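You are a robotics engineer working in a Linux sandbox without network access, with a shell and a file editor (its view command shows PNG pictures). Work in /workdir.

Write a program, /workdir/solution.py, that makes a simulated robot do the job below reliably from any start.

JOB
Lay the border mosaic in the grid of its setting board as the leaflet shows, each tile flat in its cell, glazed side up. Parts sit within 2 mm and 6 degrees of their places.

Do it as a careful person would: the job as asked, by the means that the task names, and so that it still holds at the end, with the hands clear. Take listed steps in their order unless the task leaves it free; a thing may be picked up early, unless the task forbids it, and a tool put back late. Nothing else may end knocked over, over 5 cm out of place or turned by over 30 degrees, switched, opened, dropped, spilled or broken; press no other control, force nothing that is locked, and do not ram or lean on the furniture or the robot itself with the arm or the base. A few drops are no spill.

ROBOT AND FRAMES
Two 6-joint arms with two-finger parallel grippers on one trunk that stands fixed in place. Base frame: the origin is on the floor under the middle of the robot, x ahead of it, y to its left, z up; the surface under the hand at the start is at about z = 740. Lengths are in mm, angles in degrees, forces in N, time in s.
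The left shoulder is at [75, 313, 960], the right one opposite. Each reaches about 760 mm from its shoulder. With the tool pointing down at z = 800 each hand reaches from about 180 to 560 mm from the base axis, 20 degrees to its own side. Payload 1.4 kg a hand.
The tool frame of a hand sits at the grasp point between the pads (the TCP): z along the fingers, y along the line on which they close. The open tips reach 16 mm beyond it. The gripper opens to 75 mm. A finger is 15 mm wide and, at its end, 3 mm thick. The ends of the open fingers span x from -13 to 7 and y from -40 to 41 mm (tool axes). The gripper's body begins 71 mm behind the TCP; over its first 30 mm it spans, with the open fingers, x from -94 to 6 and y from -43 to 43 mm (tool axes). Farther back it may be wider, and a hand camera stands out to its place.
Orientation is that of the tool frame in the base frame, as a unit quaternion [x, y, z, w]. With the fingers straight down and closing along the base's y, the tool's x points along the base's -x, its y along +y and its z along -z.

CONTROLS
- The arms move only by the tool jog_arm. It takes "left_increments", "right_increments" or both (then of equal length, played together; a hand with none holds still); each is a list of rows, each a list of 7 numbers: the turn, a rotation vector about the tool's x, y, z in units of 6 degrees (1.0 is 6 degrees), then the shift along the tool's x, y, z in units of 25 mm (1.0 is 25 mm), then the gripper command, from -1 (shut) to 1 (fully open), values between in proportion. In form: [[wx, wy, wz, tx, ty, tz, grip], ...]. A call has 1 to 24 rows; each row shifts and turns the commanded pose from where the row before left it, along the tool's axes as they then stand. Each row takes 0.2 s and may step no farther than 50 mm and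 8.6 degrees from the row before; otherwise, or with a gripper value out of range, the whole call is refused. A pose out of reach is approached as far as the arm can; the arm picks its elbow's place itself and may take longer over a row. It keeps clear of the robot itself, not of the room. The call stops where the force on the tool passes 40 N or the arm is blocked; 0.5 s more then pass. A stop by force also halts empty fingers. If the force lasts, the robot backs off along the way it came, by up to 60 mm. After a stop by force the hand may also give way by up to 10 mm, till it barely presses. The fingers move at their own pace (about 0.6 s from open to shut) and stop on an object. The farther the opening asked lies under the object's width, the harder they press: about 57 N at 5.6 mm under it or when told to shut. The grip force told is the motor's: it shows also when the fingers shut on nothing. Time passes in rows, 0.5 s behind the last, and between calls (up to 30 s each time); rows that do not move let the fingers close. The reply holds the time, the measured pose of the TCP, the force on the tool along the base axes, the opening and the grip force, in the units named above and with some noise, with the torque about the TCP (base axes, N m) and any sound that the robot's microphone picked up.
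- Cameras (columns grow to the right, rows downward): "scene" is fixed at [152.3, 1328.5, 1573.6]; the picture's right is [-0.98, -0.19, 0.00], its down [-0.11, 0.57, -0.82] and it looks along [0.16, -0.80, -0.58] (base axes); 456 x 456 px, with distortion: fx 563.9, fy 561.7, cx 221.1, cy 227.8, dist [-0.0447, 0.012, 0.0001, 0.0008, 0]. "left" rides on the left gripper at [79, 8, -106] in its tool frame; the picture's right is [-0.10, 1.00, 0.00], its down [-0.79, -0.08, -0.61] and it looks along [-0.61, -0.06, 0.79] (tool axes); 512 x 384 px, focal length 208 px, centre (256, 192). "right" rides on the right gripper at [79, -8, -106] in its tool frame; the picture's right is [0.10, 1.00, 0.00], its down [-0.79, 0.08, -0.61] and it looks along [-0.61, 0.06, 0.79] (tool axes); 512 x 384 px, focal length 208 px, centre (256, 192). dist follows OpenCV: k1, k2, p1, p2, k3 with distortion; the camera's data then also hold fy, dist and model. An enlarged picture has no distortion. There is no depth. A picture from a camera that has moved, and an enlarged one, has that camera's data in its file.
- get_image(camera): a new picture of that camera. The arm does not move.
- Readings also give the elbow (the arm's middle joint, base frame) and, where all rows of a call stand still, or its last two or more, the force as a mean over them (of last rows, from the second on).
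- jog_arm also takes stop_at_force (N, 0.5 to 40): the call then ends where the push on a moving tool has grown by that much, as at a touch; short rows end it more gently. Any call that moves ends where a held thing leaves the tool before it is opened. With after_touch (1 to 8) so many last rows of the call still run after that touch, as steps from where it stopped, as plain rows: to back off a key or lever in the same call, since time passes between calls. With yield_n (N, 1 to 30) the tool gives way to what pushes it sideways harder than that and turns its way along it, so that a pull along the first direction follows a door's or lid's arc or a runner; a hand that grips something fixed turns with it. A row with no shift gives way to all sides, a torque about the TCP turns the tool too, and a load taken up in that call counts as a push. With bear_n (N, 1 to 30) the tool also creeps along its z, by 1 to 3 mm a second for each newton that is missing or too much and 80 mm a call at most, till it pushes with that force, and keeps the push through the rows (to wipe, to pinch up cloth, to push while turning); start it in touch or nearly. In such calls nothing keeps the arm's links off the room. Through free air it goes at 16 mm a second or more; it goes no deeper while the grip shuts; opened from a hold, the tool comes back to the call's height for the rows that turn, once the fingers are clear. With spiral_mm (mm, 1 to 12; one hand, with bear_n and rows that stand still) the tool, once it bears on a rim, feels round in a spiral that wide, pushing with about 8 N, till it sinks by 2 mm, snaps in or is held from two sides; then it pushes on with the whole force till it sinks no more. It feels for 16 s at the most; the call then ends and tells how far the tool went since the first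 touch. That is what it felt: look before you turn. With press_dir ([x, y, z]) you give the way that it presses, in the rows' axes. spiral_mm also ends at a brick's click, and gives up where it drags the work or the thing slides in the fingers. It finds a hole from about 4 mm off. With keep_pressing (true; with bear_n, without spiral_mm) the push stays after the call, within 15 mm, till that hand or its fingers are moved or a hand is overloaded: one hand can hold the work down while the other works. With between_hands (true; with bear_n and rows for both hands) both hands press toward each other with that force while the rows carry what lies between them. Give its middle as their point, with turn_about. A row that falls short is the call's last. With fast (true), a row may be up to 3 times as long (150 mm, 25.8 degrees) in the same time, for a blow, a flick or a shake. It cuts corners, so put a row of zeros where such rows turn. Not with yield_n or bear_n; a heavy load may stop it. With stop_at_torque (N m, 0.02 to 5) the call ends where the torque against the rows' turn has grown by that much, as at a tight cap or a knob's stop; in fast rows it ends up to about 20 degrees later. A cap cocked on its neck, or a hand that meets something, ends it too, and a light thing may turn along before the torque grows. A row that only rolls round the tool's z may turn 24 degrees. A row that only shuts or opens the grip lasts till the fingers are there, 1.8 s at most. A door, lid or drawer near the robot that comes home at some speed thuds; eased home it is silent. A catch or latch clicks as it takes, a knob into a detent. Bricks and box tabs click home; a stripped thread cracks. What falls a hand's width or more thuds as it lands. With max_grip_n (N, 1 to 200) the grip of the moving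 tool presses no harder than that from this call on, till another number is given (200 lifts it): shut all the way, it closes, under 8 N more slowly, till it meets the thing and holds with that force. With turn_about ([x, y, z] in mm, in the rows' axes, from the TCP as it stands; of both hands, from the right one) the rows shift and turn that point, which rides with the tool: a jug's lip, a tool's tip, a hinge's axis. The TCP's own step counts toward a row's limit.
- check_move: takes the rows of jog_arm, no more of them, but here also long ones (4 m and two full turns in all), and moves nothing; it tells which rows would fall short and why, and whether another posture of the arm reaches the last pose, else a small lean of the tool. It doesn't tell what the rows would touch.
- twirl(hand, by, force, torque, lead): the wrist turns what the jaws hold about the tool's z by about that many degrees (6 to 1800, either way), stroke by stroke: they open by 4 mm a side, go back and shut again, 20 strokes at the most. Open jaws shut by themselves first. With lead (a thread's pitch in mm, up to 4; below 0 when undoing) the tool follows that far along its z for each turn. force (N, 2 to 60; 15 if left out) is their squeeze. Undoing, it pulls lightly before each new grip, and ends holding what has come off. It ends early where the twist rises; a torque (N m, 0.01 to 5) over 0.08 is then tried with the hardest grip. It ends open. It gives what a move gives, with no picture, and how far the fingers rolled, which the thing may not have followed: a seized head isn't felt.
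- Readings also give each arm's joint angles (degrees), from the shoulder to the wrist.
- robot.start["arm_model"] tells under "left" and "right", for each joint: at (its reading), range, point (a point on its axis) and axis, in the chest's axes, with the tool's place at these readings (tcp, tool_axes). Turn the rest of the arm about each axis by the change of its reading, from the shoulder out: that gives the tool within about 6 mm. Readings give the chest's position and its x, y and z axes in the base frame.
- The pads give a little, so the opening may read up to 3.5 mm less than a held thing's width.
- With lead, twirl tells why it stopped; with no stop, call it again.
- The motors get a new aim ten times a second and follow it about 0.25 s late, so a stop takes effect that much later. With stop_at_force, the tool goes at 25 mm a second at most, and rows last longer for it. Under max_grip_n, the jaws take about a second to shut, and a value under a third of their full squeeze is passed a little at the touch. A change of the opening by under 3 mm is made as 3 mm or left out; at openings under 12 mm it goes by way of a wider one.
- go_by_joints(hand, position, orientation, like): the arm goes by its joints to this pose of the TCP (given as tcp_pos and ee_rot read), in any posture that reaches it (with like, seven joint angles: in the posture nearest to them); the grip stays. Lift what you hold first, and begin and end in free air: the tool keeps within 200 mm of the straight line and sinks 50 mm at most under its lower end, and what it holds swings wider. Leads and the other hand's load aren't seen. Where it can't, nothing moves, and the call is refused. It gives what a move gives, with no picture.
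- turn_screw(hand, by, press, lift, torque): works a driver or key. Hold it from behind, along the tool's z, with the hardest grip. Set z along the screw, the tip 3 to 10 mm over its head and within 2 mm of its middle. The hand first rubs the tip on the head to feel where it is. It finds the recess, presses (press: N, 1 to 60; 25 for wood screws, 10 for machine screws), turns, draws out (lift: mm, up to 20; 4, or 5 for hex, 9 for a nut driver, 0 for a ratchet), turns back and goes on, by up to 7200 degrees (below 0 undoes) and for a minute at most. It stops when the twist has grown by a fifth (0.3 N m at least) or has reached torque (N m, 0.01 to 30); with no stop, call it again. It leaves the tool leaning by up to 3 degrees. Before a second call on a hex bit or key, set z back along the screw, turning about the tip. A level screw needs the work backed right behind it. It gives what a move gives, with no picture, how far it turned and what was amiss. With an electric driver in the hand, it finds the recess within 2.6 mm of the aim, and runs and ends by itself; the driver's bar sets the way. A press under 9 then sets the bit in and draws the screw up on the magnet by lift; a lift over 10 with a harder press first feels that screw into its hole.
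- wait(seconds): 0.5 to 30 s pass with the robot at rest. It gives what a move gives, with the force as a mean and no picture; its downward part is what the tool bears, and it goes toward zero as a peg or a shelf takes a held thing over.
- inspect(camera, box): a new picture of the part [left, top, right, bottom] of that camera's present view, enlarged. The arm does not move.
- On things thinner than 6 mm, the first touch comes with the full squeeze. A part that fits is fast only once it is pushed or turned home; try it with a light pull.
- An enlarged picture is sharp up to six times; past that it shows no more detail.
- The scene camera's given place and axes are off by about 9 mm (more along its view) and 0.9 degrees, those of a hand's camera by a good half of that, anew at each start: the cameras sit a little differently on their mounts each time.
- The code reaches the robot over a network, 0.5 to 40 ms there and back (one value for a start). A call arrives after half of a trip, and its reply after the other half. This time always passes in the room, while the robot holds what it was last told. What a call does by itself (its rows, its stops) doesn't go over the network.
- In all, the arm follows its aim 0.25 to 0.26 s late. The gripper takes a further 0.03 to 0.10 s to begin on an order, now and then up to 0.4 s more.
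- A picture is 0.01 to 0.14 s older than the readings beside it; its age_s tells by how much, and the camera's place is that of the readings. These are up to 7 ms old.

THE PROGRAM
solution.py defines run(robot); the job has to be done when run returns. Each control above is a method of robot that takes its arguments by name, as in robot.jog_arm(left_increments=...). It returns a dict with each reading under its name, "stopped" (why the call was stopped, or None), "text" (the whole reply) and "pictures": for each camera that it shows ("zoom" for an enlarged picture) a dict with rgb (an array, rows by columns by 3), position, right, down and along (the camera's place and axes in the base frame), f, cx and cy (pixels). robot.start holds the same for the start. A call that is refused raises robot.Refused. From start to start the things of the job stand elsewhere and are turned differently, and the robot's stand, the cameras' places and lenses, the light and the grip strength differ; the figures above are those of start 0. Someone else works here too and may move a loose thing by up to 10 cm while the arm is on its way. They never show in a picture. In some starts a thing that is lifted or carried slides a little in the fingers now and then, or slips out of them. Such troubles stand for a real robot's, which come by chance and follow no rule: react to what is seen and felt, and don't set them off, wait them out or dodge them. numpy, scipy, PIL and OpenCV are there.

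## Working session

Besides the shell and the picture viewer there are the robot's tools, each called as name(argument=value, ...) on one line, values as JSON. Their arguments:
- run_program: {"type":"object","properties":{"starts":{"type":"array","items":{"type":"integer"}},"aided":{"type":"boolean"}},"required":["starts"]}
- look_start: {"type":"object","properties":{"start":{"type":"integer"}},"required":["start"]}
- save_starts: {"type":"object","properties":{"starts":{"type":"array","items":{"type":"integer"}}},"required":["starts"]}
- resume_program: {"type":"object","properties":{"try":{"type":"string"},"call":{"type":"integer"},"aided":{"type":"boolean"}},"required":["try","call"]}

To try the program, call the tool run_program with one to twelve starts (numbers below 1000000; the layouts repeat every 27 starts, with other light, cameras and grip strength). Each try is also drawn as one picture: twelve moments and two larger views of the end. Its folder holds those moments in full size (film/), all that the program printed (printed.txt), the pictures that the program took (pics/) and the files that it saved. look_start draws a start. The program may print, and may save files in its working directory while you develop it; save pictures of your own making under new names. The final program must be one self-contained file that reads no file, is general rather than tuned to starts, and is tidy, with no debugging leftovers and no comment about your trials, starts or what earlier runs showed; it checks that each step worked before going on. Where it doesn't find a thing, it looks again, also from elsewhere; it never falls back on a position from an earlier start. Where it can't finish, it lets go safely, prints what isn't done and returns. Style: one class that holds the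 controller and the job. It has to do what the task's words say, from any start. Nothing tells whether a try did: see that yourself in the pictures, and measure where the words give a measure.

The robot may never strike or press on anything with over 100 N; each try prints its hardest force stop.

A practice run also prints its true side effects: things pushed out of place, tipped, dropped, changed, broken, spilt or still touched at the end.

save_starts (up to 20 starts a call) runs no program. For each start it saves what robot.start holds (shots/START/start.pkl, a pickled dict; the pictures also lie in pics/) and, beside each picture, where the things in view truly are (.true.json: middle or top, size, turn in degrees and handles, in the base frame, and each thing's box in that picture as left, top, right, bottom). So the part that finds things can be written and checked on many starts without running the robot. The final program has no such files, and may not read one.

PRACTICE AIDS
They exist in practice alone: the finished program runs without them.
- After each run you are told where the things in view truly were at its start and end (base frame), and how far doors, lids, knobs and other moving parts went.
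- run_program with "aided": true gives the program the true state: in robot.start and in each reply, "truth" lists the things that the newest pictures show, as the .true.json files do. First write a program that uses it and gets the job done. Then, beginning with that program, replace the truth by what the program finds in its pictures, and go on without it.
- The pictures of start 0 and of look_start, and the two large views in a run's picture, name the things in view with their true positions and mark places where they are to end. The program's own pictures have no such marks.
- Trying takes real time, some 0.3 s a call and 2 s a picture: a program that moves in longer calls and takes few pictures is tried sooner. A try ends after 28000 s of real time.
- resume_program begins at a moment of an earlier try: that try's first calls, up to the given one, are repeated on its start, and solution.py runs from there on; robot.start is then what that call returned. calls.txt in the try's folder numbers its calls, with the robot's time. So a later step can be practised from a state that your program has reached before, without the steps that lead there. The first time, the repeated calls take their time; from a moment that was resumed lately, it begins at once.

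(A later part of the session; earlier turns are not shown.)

run_program(starts=[0,10], aided=true)

```text
start 0: the program ran to its end; ended at 1432 s after 1212 calls; force stops 0; side effects: none; picture: runs/022_start0/film.png
truly, at the start (base frame, mm): wide bar tile middle [304.0, -132.0, 745.0], turned 87.0 degrees; lozenge tile middle [479.0, -101.0, 745.0], turned -88.0 degrees; narrow bar tile middle [426.0, 580.0, 745.0], turned -11.0 degrees; narrow bar tile middle [502.0, 66.0, 745.0], turned -178.0 degrees; corner tile middle [402.0, -4.0, 745.0], turned 153.0 degrees; corner tile middle [542.0, -12.0, 745.0], turned 125.0 degrees; corner tile middle [308.0, 497.0, 745.0], turned -77.0 degrees; corner tile middle [427.0, 662.0, 745.0], turned -29.0 degrees; pencil tile middle [235.0, 115.0, 747.0], turned 118.0 degrees; pencil tile middle [467.0, 144.0, 747.0], turned -88.0 degrees; wide bar tile middle [335.0, 662.0, 745.0], turned -96.0 degrees; lozenge tile middle [657.0, 494.0, 745.0], turned -165.0 degrees; narrow bar tile middle [233.0, -39.0, 745.0], turned -52.0 degrees; narrow bar tile middle [390.0, -138.0, 745.0], turned 100.0 degrees; corner tile middle [507.0, 548.0, 745.0], turned 48.0 degrees; corner tile middle [559.0, 473.0, 745.0], turned 52.0 degrees
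truly, at the end (base frame, mm): wide bar tile middle [303.0, -134.0, 745.0], turned 86.0 degrees; lozenge tile middle [358.0, 327.0, 767.0], turned -89.0 degrees; narrow bar tile middle [426.0, 580.0, 745.0], turned -11.0 degrees; narrow bar tile middle [502.0, 66.0, 745.0], turned -178.0 degrees; corner tile middle [282.0, 28.0, 757.0], turned 97.0 degrees; corner tile middle [342.0, 166.0, 767.0], turned 90.0 degrees; corner tile middle [308.0, 497.0, 745.0], turned -77.0 degrees; corner tile middle [427.0, 662.0, 745.0], turned -29.0 degrees; pencil tile middle [235.0, 115.0, 747.0], turned 118.0 degrees; pencil tile middle [218.0, 693.0, 746.0], turned 62.0 degrees; wide bar tile middle [350.0, -49.0, 745.0], turned 59.0 degrees; lozenge tile middle [358.0, 186.0, 767.0], turned 90.0 degrees; narrow bar tile middle [233.0, -39.0, 745.0], turned -52.0 degrees; narrow bar tile middle [390.0, -138.0, 745.0], turned 100.0 degrees; corner tile middle [342.0, 307.0, 767.0], turned 90.0 degrees; corner tile middle [375.0, 346.0, 767.0], turned -90.0 degrees
Traceback (most recent call last):
  File "solution.py", line 1860, in run
    try: main(SPY)
         ~~~~^^^^^
  File "solution.py", line 1937, in main
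    (rolls if is_start(robot,233.1,497.1) else full)(robot)
    ~~~~~~~~~~~~~~~~~~~~~~~~~~~~~~~~~~~~~~~~~~~~~~~~^^^^^^^
  File "solution.py", line 1935, in rolls
    with_drops(lambda k:1,1,1500);m.lay_all()
                                  ~~~~~~~~~^^
  File "solution.py", line 1797, in lay_all
    raise Trouble(f"not every {kind.name} could be laid")
<run_path>.Trouble: not every white corner could be laid

calls 1212 sim 1431.6 real 1678 cpu 163

start 10: the program ran to its end; ended at 1307 s after 1364 calls; force stops 0; side effects: none; picture: runs/022_start10/film.png
truly, at the start (base frame, mm): wide bar tile middle [339.0, 313.0, 745.0], turned 27.0 degrees; lozenge tile middle [424.0, 166.0, 745.0], turned -37.0 degrees; narrow bar tile middle [479.0, 315.0, 745.0], turned 113.0 degrees; corner tile middle [548.0, 529.0, 745.0], turned 70.0 degrees; corner tile middle [624.0, 357.0, 745.0], turned -21.0 degrees; corner tile middle [32.0, 727.0, 745.0], turned -24.0 degrees; corner tile middle [125.0, 742.0, 745.0], turned -135.0 degrees; pencil tile middle [410.0, 382.0, 747.0], turned 176.0 degrees; pencil tile middle [376.0, 533.0, 747.0], turned 130.0 degrees; lozenge tile middle [-66.0, 887.0, 745.0], turned 168.0 degrees; narrow bar tile middle [303.0, 154.0, 745.0], turned -167.0 degrees; narrow bar tile middle [241.0, 246.0, 745.0], turned -63.0 degrees; corner tile middle [229.0, 740.0, 745.0], turned -159.0 degrees; corner tile middle [491.0, 122.0, 745.0], turned -72.0 degrees; corner tile middle [167.0, 780.0, 745.0], turned 21.0 degrees; pencil tile middle [246.0, 592.0, 747.0], turned -56.0 degrees
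truly, at the end (base frame, mm): wide bar tile middle [57.0, 590.0, 767.0], turned 135.0 degrees; lozenge tile middle [93.0, 554.0, 767.0], turned -45.0 degrees; narrow bar tile middle [227.0, 421.0, 767.0], turned -45.0 degrees; narrow bar tile middle [140.0, 507.0, 767.0], turned -45.0 degrees; corner tile middle [96.0, 528.0, 767.0], turned 135.0 degrees; corner tile middle [195.0, 429.0, 767.0], turned 135.0 degrees; corner tile middle [119.0, 552.0, 767.0], turned -45.0 degrees; corner tile middle [218.0, 452.0, 767.0], turned -45.0 degrees; pencil tile middle [126.0, 579.0, 769.0], turned -45.0 degrees; pencil tile middle [226.0, 479.0, 769.0], turned -45.0 degrees; wide bar tile middle [156.0, 491.0, 767.0], turned 135.0 degrees; lozenge tile middle [193.0, 455.0, 767.0], turned 134.0 degrees; narrow bar tile middle [240.0, 407.0, 767.0], turned -45.0 degrees; narrow bar tile middle [127.0, 521.0, 767.0], turned 135.0 degrees; corner tile middle [191.0, 480.0, 767.0], turned -45.0 degrees; corner tile middle [92.0, 580.0, 767.0], turned -45.0 degrees
The mosaic is laid: every tile was seen to be down in its cell.
{'TILE': 26, 'FERRY': 6, 'DRAG': 0, 'RELEASE': 20, 'SEAT': 3, 'TROUBLE': 1, 'slipped': 0, 'SEARCH': 1, 'DOUBT': 0}
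calls 1364 sim 1306.9 real 1703 cpu 98
```

View /workdir/runs/022_start10/film.png

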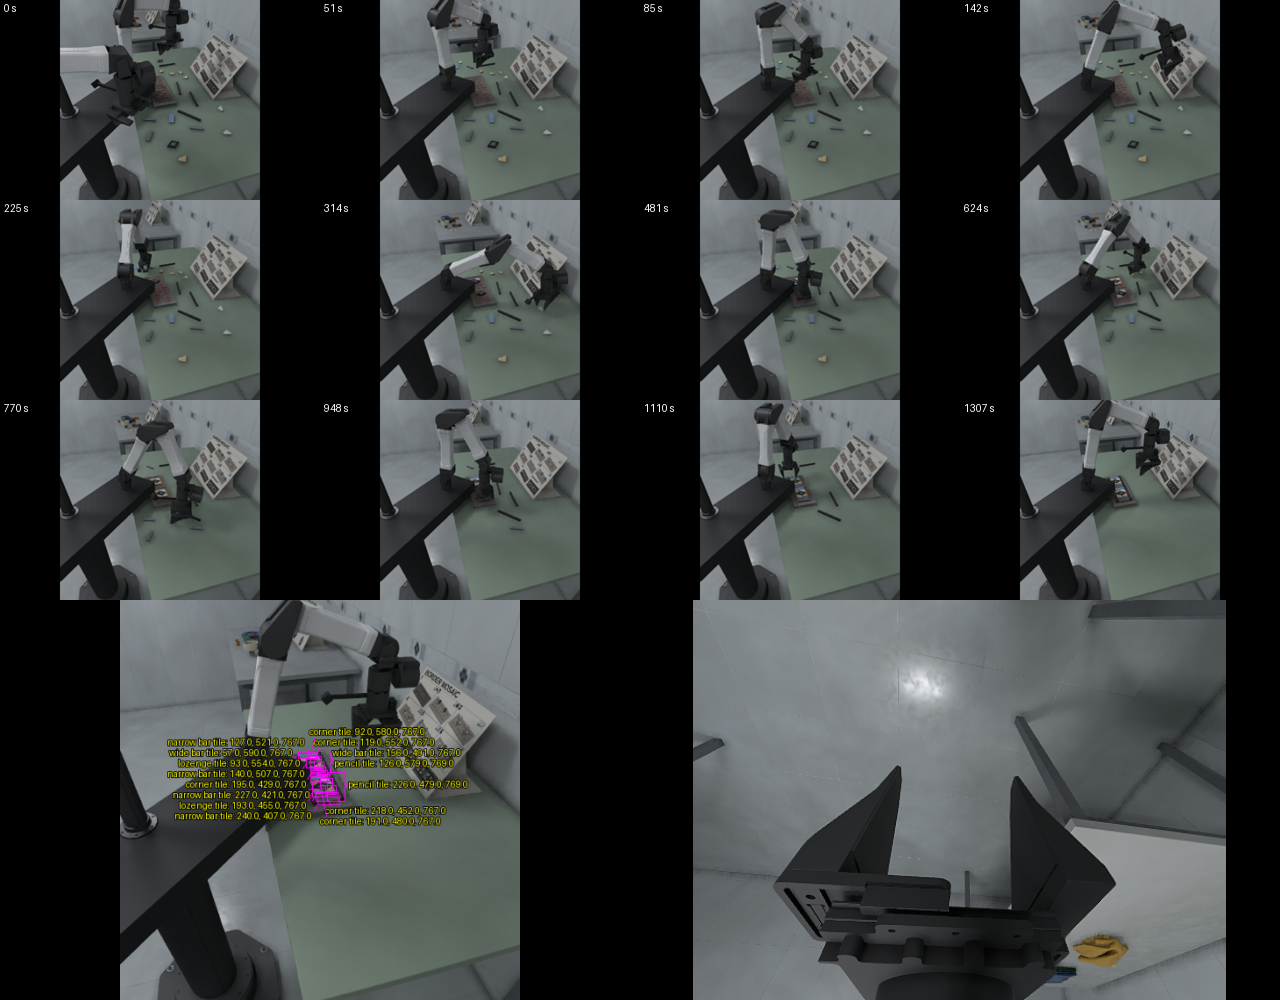

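```bash
cd /workdir; grep -v "line up\|ribs \|rub to\|load\|check_move\|touch\|hypo\|match" runs/022_start10/log.txt | cut -c1-190
```

```text
 109  113.7 calibrated [-0.03  1.2   0.63 -0.31 -2.19 -2.47 -1.54 -0.32 -4.12 -0.05 -0.05 -0.65  0.14 -1.54] [ 0.    0.8  -0.    0.   -0.   -0.   -0.    0.   -0.   -0.   -0.   -0.    0.09 -1
 142  157.3 survey [2, 4, 4, 2, 3, 4]
 145  164.3 TILE lozenge [419.63 161.78 741.3  140.67] (3.5, 0, 36)
 149  167.1    locate [ 1.28 -1.03 -2.95 -0.24 -0.37  1.64] 0.51
 154  172.2    gripped 35.30 of 36.02 [ 0.48 -1.12  0.24  0.09  0.24  0.02]
 178  193.0    RELEASE 2 [ 0.14  0.45  5.4  -0.42  0.55 -0.34]
 189  202.5 LAID lozenge [ 0.04  0.32 -0.56  0.12  0.71 -0.11] [-0.83 -0.49 -0.28 -0.62] 0.47
 192  207.8 TILE lozenge [-63.49 893.12 741.3  164.92] None
 193  207.8 FERRY left 30 3.50 36.02 [-74.66 682.15 739.84   0.     0.   164.92]
 198  211.9    locate [-0.82  3.34  2.59 -0.35 -0.26 -3.2 ] 0.47
 205  218.5    gripped 34.90 of 36.02 [-1.23 -0.07 -0.3  -0.03 -0.26 -0.  ]
 215  232.1 TILE lozenge [-74.14 683.44 741.3  164.92] (3.5, 0, 36)
 220  235.7    locate [ 0.24 -0.03  0.1  -0.32 -0.13  0.18] 0.46
 227  242.4    gripped 35.30 of 36.02 [-1.08  0.67 -0.14  0.05 -0.52  0.18]
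 240  255.4    RELEASE 0 [0.23 0.29 5.75 0.05 0.22 0.02]
 252  265.5 LAID lozenge [-0.17  0.18 -0.52  0.53  0.23 -0.66] [-0.61 -0.23 -0.43 -0.8 ] 0.49
 258  270.4 TILE white corner [239.34 738.61 741.3   18.06] (3.5, 0, 30)
 263  274.2    locate [-0.24  0.61  0.21 -0.19 -0.45  1.76] 0.56
 267  278.4    gripped 29.70 of 30.50 [ 1.3   0.21  1.49  0.28  0.1  -0.17]
 291  298.2    RELEASE 1 [-0.15  0.32  5.8  -0.1  -0.12 -0.04]
 301  307.1 LAID white corner [-0.4  -0.56 -0.72 -0.2   0.25 -0.18] [-0.79 -0.59 -0.73 -0.84] 0.64
 314  312.8 TILE white corner [ 545.7   522.86  741.3  -113.14] (3.5, 20, 30)
 319  316.3    locate [1.8  0.5  1.08 0.13 0.34 1.86] 0.43
 326  323.0    gripped 29.50 of 30.50 [-1.25 -0.59 -0.99  0.04 -0.22  0.11]
 358  349.5    RELEASE 2 [ 0.25  0.18  5.74 -0.33  0.06 -0.18]
 370  360.1 LAID white corner [-0.08  0.03 -1.08 -0.19  0.96  0.43] [-1.15 -0.69 -1.25 -1.34] 0.52
 383  365.9 TILE white corner [-190.72  783.11  741.3    66.23] None
 384  365.9 FERRY left 30 3.50 30.50 [-88.9  696.2  739.84   0.     0.    66.23]
 389  372.0    locate [-2.49  0.3   1.56  0.13  0.32 -0.36] 0.45
 393  376.3    gripped 29.50 of 30.50 [-0.23  0.59  0.3  -0.18 -0.42  0.46]
 404  389.6 TILE white corner [-91.56 694.38 741.3   66.23] (3.5, 0, 30)
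 409  393.3    locate [-0.12  0.26 -0.24 -0.26 -0.41  0.55] 0.59
 414  398.4    gripped 29.50 of 30.50 [-1.22  0.23  0.38 -0.2   0.03 -0.01]
 425  409.6    RELEASE 0 [0.35 0.17 5.07 0.11 0.2  0.26]
 437  419.8 LAID white corner [-0.39 -0.45 -0.59 -0.16  0.25  0.11] [-0.64 -0.46 -0.61 -0.69] 0.61
 441  426.3 TILE white corner [622.86 356.09 741.3  156.54] None
 450  426.3 FERRY left 20 3.50 30.50 [493.89 261.74 739.84   0.     0.    96.54]
 455  431.9    locate [-0.51  0.11  0.4   0.09  0.41  0.87] 0.51
 462  438.3    gripped 29.50 of 30.50 [ 0.71  0.6  -0.86 -0.15  0.21 -0.25]
 473  457.5 TILE white corner [495.12 261.73 741.3   96.33] (3.5, -10, 30)
 478  461.2    locate [ 1.8  -0.02 -1.77 -0.13 -0.13  0.69] 0.62
 482  465.5    gripped 29.70 of 30.50 [ 0.14 -0.43 -0.44  0.13 -0.05  0.03]
 531  503.9    RELEASE 5 [ 0.22 -0.07  5.47  0.1   0.12  0.38]
 544  518.1 LAID white corner [ 0.04 -0.35 -0.94  0.27  0.76 -0.02] [-0.87 -0.72 -1.17 -1.02] 0.53
 551  526.5 TILE yellow corner [ 40.38 729.59 741.3  -28.85] (3.5, 10, 30)
 555  529.1    locate [-0.3  -0.13  0.64 -0.02 -0.02 -1.69] 0.47
 559  533.4    gripped 29.70 of 30.50 [-0.34 -0.59  0.04  0.21  0.1  -0.27]
 574  544.9    RELEASE 0 [-0.01 -0.36  6.66 -0.14 -0.04  0.05]
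 584  554.5 LAID yellow corner [ 0.02  0.31 -0.82  0.09  0.25 -0.45] [-0.85 -0.9  -0.86 -0.71] 0.57
 593  561.2 TILE yellow corner [490.67 113.4  741.3  -77.02] (6.5, 0, 30)
 598  564.7    locate [ 1.61  0.08 -2.13  0.08 -0.01 -2.31] 0.47
 603  569.6    gripped 29.70 of 30.50 [-0.32  0.52  0.7   0.15  0.01 -0.27]
 624  589.7    RELEASE 2 [-0.15 -0.26  6.28  0.26  0.24  0.07]
 634  599.1 LAID yellow corner [ 0.17  0.23 -0.9  -0.1   0.39 -0.12] [-0.87 -0.95 -1.   -0.78] 0.54
 644  603.4 TILE yellow corner [ 127.69  738.53  741.3  -137.23] None
 645  603.4 FERRY left 0 3.50 30.50 [137.18 726.02 739.84   0.     0.   162.77]
 649  607.6    locate [-0.55 -0.69 -0.63 -0.    0.46  1.07] 0.47
 655  613.3    gripped 29.70 of 30.50 [ 0.81 -0.2   0.45  0.04 -0.27  0.01]
 666  626.8 TILE yellow corner [139.78 724.75 741.3  162.56] (3.5, 10, 30)
 671  630.5    locate [-1.1   0.06  0.13 -0.17  0.33  0.16] 0.47
 678  637.0    gripped 29.70 of 30.50 [-0.15  0.31 -0.3  -0.03 -0.01 -0.01]
 701  656.9    RELEASE 1 [ 0.09  0.48  6.79 -0.02  0.3   0.35]
 713  666.8 LAID yellow corner [ 2.4   0.12  1.92 -0.03 -6.98  0.93] [ 2.    3.42  3.38 -0.7 ] 0.52
 715  668.4    SEAT [ 0.69 -4.32  0.  ] [-2.51 -0.14  0.  ]
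 732  688.8 LAID yellow corner [-0.94  0.54 -0.8   0.34  0.13  0.01] [-0.9  -0.93 -0.75 -0.67] 0.56
 735  693.7 TILE yellow corner [176.96 786.19 741.3   18.06] None
 736  693.7 FERRY left 10 3.50 30.50 [179.7  712.16 739.84   0.     0.   -11.94]
 740  698.5    locate [ 0.2   0.93  0.3   0.2  -0.44  1.05] 0.54
 745  703.6    gripped 29.50 of 30.50 [-0.03 -0.9   0.98 -0.24 -0.09  0.  ]
 756  717.7 TILE yellow corner [178.19 714.03 741.3  -10.79] (3.5, -20, 30)
 760  720.3    locate [ 0.67 -0.73 -1.61 -0.18  0.26 -0.77] 0.78
 764  724.4    gripped 29.50 of 30.50 [-0.58  1.97  0.06 -0.27  0.25 -0.16]
 787  743.3    RELEASE 2 [-0.02  0.23 13.13  0.1  -0.8  -0.06]
 800  755.7 LAID yellow corner [ 0.29  0.32 -0.36 -0.25  0.17  0.  ] [-0.28 -0.32 -0.45 -0.35] 0.55
 803  760.3 TILE wide bar [337.52 310.45 741.3   26.33] (3.5, 0, 64)
 807  763.0    locate [ 2.17 -0.78 -3.27 -0.   -0.65 -0.05] 0.54
 814  769.6    gripped 63.20 of 64.00 [-0.32 -0.78 -0.41 -0.18 -0.13  0.16]
 826  780.9    RELEASE 0 [-0.06 -0.21  5.31 -0.2   0.37 -0.38]
 836  789.9 LAID wide bar [-0.41  0.21 -0.79  0.29 -0.06 -0.07] [-0.96 -0.94 -0.61 -0.63] 0.56
 840  796.9 TILE wide bar [-164.33  703.17  741.3    26.33] (3.5, 0, 64)
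 845  800.4    locate [-0.43  0.15 -1.07  0.13  0.43  0.09] 0.42
 850  805.4    gripped 63.20 of 64.00 [ 0.1  -0.5  -0.94  0.02  0.24  0.11]
 872  824.0    RELEASE 2 [-0.45 -0.16  5.84  0.07  0.56  0.04]
 884  834.1 LAID wide bar [ 0.24 -0.25 -0.66 -0.23 -0.14 -0.02] [-0.56 -0.5  -0.76 -0.82] 0.49
 892  840.9 TILE narrow bar [236.01 243.85 741.3  113.69] (3.5, 0, 64)
 896  843.6    locate [-3.43  0.32 -3.97  0.03  0.54  1.96] 0.41
 899  847.1    gripped 63.20 of 64.00 [ 0.55 -0.21  0.93 -0.05 -0.12  0.08]
 915  863.4    RELEASE 1 [-0.01 -0.49  5.26 -0.11 -1.24 -0.03]
 927  873.4 LAID narrow bar [-0.03  0.16 -0.86 -0.37 -0.02  0.14] [-0.65 -0.65 -1.06 -1.06] 0.43
 932  879.7 TILE narrow bar [296.97 152.56 741.3   13.64] (3.5, 0, 16)
 937  883.1    locate [-0.23 -2.58 -3.16 -0.    0.03 -1.28] 0.38
 944  889.6    gripped 15.10 of 16.00 [-0.04  0.6   0.9  -0.12 -0.08 -0.  ]
 963  905.5    RELEASE 1 [ 0.18 -0.04 10.82  1.18  0.07 -0.21]
 975  915.5 LAID narrow bar [ 0.79 -2.25  1.1  -3.04 -0.61 -0.2 ] [ 2.71  2.88 -0.51 -0.68] 0.35
 975  915.5 TROUBLE Trouble the narrow bar isn't at its cell
 978  927.9 SEARCH narrow bar [238.33 405.41 741.3 ] narrow bar on its side [ 236.63  406.35  767.3  -138.25] 0.92
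 982  930.9 FOUND narrow bar [238.35 406.77 769.15] 133.74 4.68 1.36
 982  930.9    truth ('narrow bar tile', [241.0, 409.0, 769.0], -45.0, 4, [762.0, 777.0])
 992  939.0 LAID narrow bar [ 1.55 -2.36  2.4  -3.57 -0.87 -0.28] [4.27 4.51 0.53 0.28] 0.40
 994  948.4    SEAT [0.19 3.93 0.  ] [ 1.59 -2.37  0.  ]
1010  966.9 LAID narrow bar [ 0.21  0.41 -0.56  0.39 -0.92 -0.42] [-0.91 -0.65 -0.21 -0.46] 0.39
1014  979.8 TILE narrow bar [476.53 311.07 741.3  113.69] (3.5, 0, 64)
1018  982.3    locate [-2.22  0.27 -2.27  0.03  0.82 -2.12] 0.35
1023  986.9    gripped 63.20 of 64.00 [-0.07  0.39  0.51 -0.26  0.05 -0.18]
1034  999.3    RELEASE 0 [-0.39  0.29  4.8   0.02 -0.22 -0.03]
1046 1009.5 LAID narrow bar [-0.14  0.   -0.66 -0.15  0.34  0.07] [-0.53 -0.62 -0.79 -0.7 ] 0.50
1050 1014.3 TILE narrow bar [-73.24 747.82 741.3   81.86] (3.5, 0, 64)
1055 1017.9    locate [ 0.98  1.22 -1.1  -0.01 -0.43 -1.08] 0.44
1061 1023.6    gripped 63.20 of 64.00 [-1.15  1.05 -0.81 -0.49 -0.45 -0.08]
1084 1044.2    RELEASE 1 [-0.42 -0.07  5.88 -0.38 -0.13 -0.1 ]
1096 1054.1 LAID narrow bar [-2.82 -0.2   1.41 -0.19 13.64  0.48] [ 3.37 -0.4  -0.55  3.22] 0.45
1098 1055.8    SEAT [1.42 7.04 0.  ] [2.99 0.19 0.  ]
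1115 1076.5 LAID narrow bar [ 0.09 -0.4  -0.55 -0.36 -0.22 -0.22] [-0.38 -0.31 -0.72 -0.78] 0.47
1123 1081.7 TILE pencil [247.27 590.71 741.3  123.45] (6.5, 0, 12)
1128 1085.4    locate [ 0.46 -0.15  1.25 -0.64 -0.01  0.04] 0.42
1135 1092.4    gripped 11.00 of 12.00 [ 0.72  0.92 -0.25 -0.27  0.06 -0.25]
1148 1106.0    RELEASE 0 [ 0.07 -0.07  5.36  0.29 -0.06  0.03]
1160 1116.2 LAID pencil [ 0.02  0.21 -1.34  0.88 -0.07 -0.14] [-1.52 -1.34 -1.16 -1.34] 0.49
1164 1122.9 TILE pencil [407.59 377.44 741.3  175.42] (6.5, 0, 12)
1168 1125.7    locate [-1.07  0.1  -1.03  0.05 -0.09 -0.25] 0.39
1172 1130.2    gripped 11.30 of 12.00 [-1.17  0.32  1.17 -0.04 -0.39  0.18]
1202 1155.2    RELEASE 2 [-0.6   0.23  8.95 -0.11  0.71 -0.1 ]
1212 1164.0 LAID pencil [ 0.17  0.14 -0.9   0.11 -0.22 -0.01] [-1.17 -0.64 -0.62 -1.15] 0.49
1217 1169.7 TILE pencil [375.91 530.56 741.3  127.78] (6.5, 0, 12)
1221 1172.4    locate [-0.84 -0.55  1.36 -0.67  0.08  1.45] 0.48
1225 1176.8    gripped 11.00 of 12.00 [-0.77  0.34  0.9   0.05 -0.04 -0.12]
1246 1196.0    RELEASE 1 [-0.42  0.52  5.08 -0.25 -0.16  0.02]
1258 1205.7 LAID pencil [-0.   -0.35 -0.87  0.12  0.03  0.1 ] [-0.85 -0.92 -0.89 -0.83] 0.48
1261 1211.2 TILE pencil [ 28.77 847.96 741.3   47.65] None
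1280 1211.2 FERRY left 20 3.50 12.00 [ 24.04 725.25 739.84   0.     0.    17.65]
1284 1217.6    locate [ 5.89 -0.49 -5.24  0.98 -0.27  0.85] 0.47
1291 1224.7    gripped 11.30 of 12.00 [-1.13  1.62 -1.49 -0.18  0.16  0.02]
1302 1242.8 TILE pencil [ 22.14 724.73 741.3   17.33] (6.5, -20, 12)
1308 1247.5    locate [ 1.04 -0.18  1.49  0.07 -0.14  0.27] 0.39
1313 1252.7    gripped 11.20 of 12.00 [-0.89 -0.07  0.55  0.09  0.19 -0.03]
1341 1280.4    RELEASE 2 [-0.19  0.14  9.76 -0.29 -0.59  0.1 ]
1353 1293.6 LAID pencil [ 0.34  0.02 -0.68  0.02  1.4   0.17] [ 1.   -2.37 -2.37  1.01] 0.44
```

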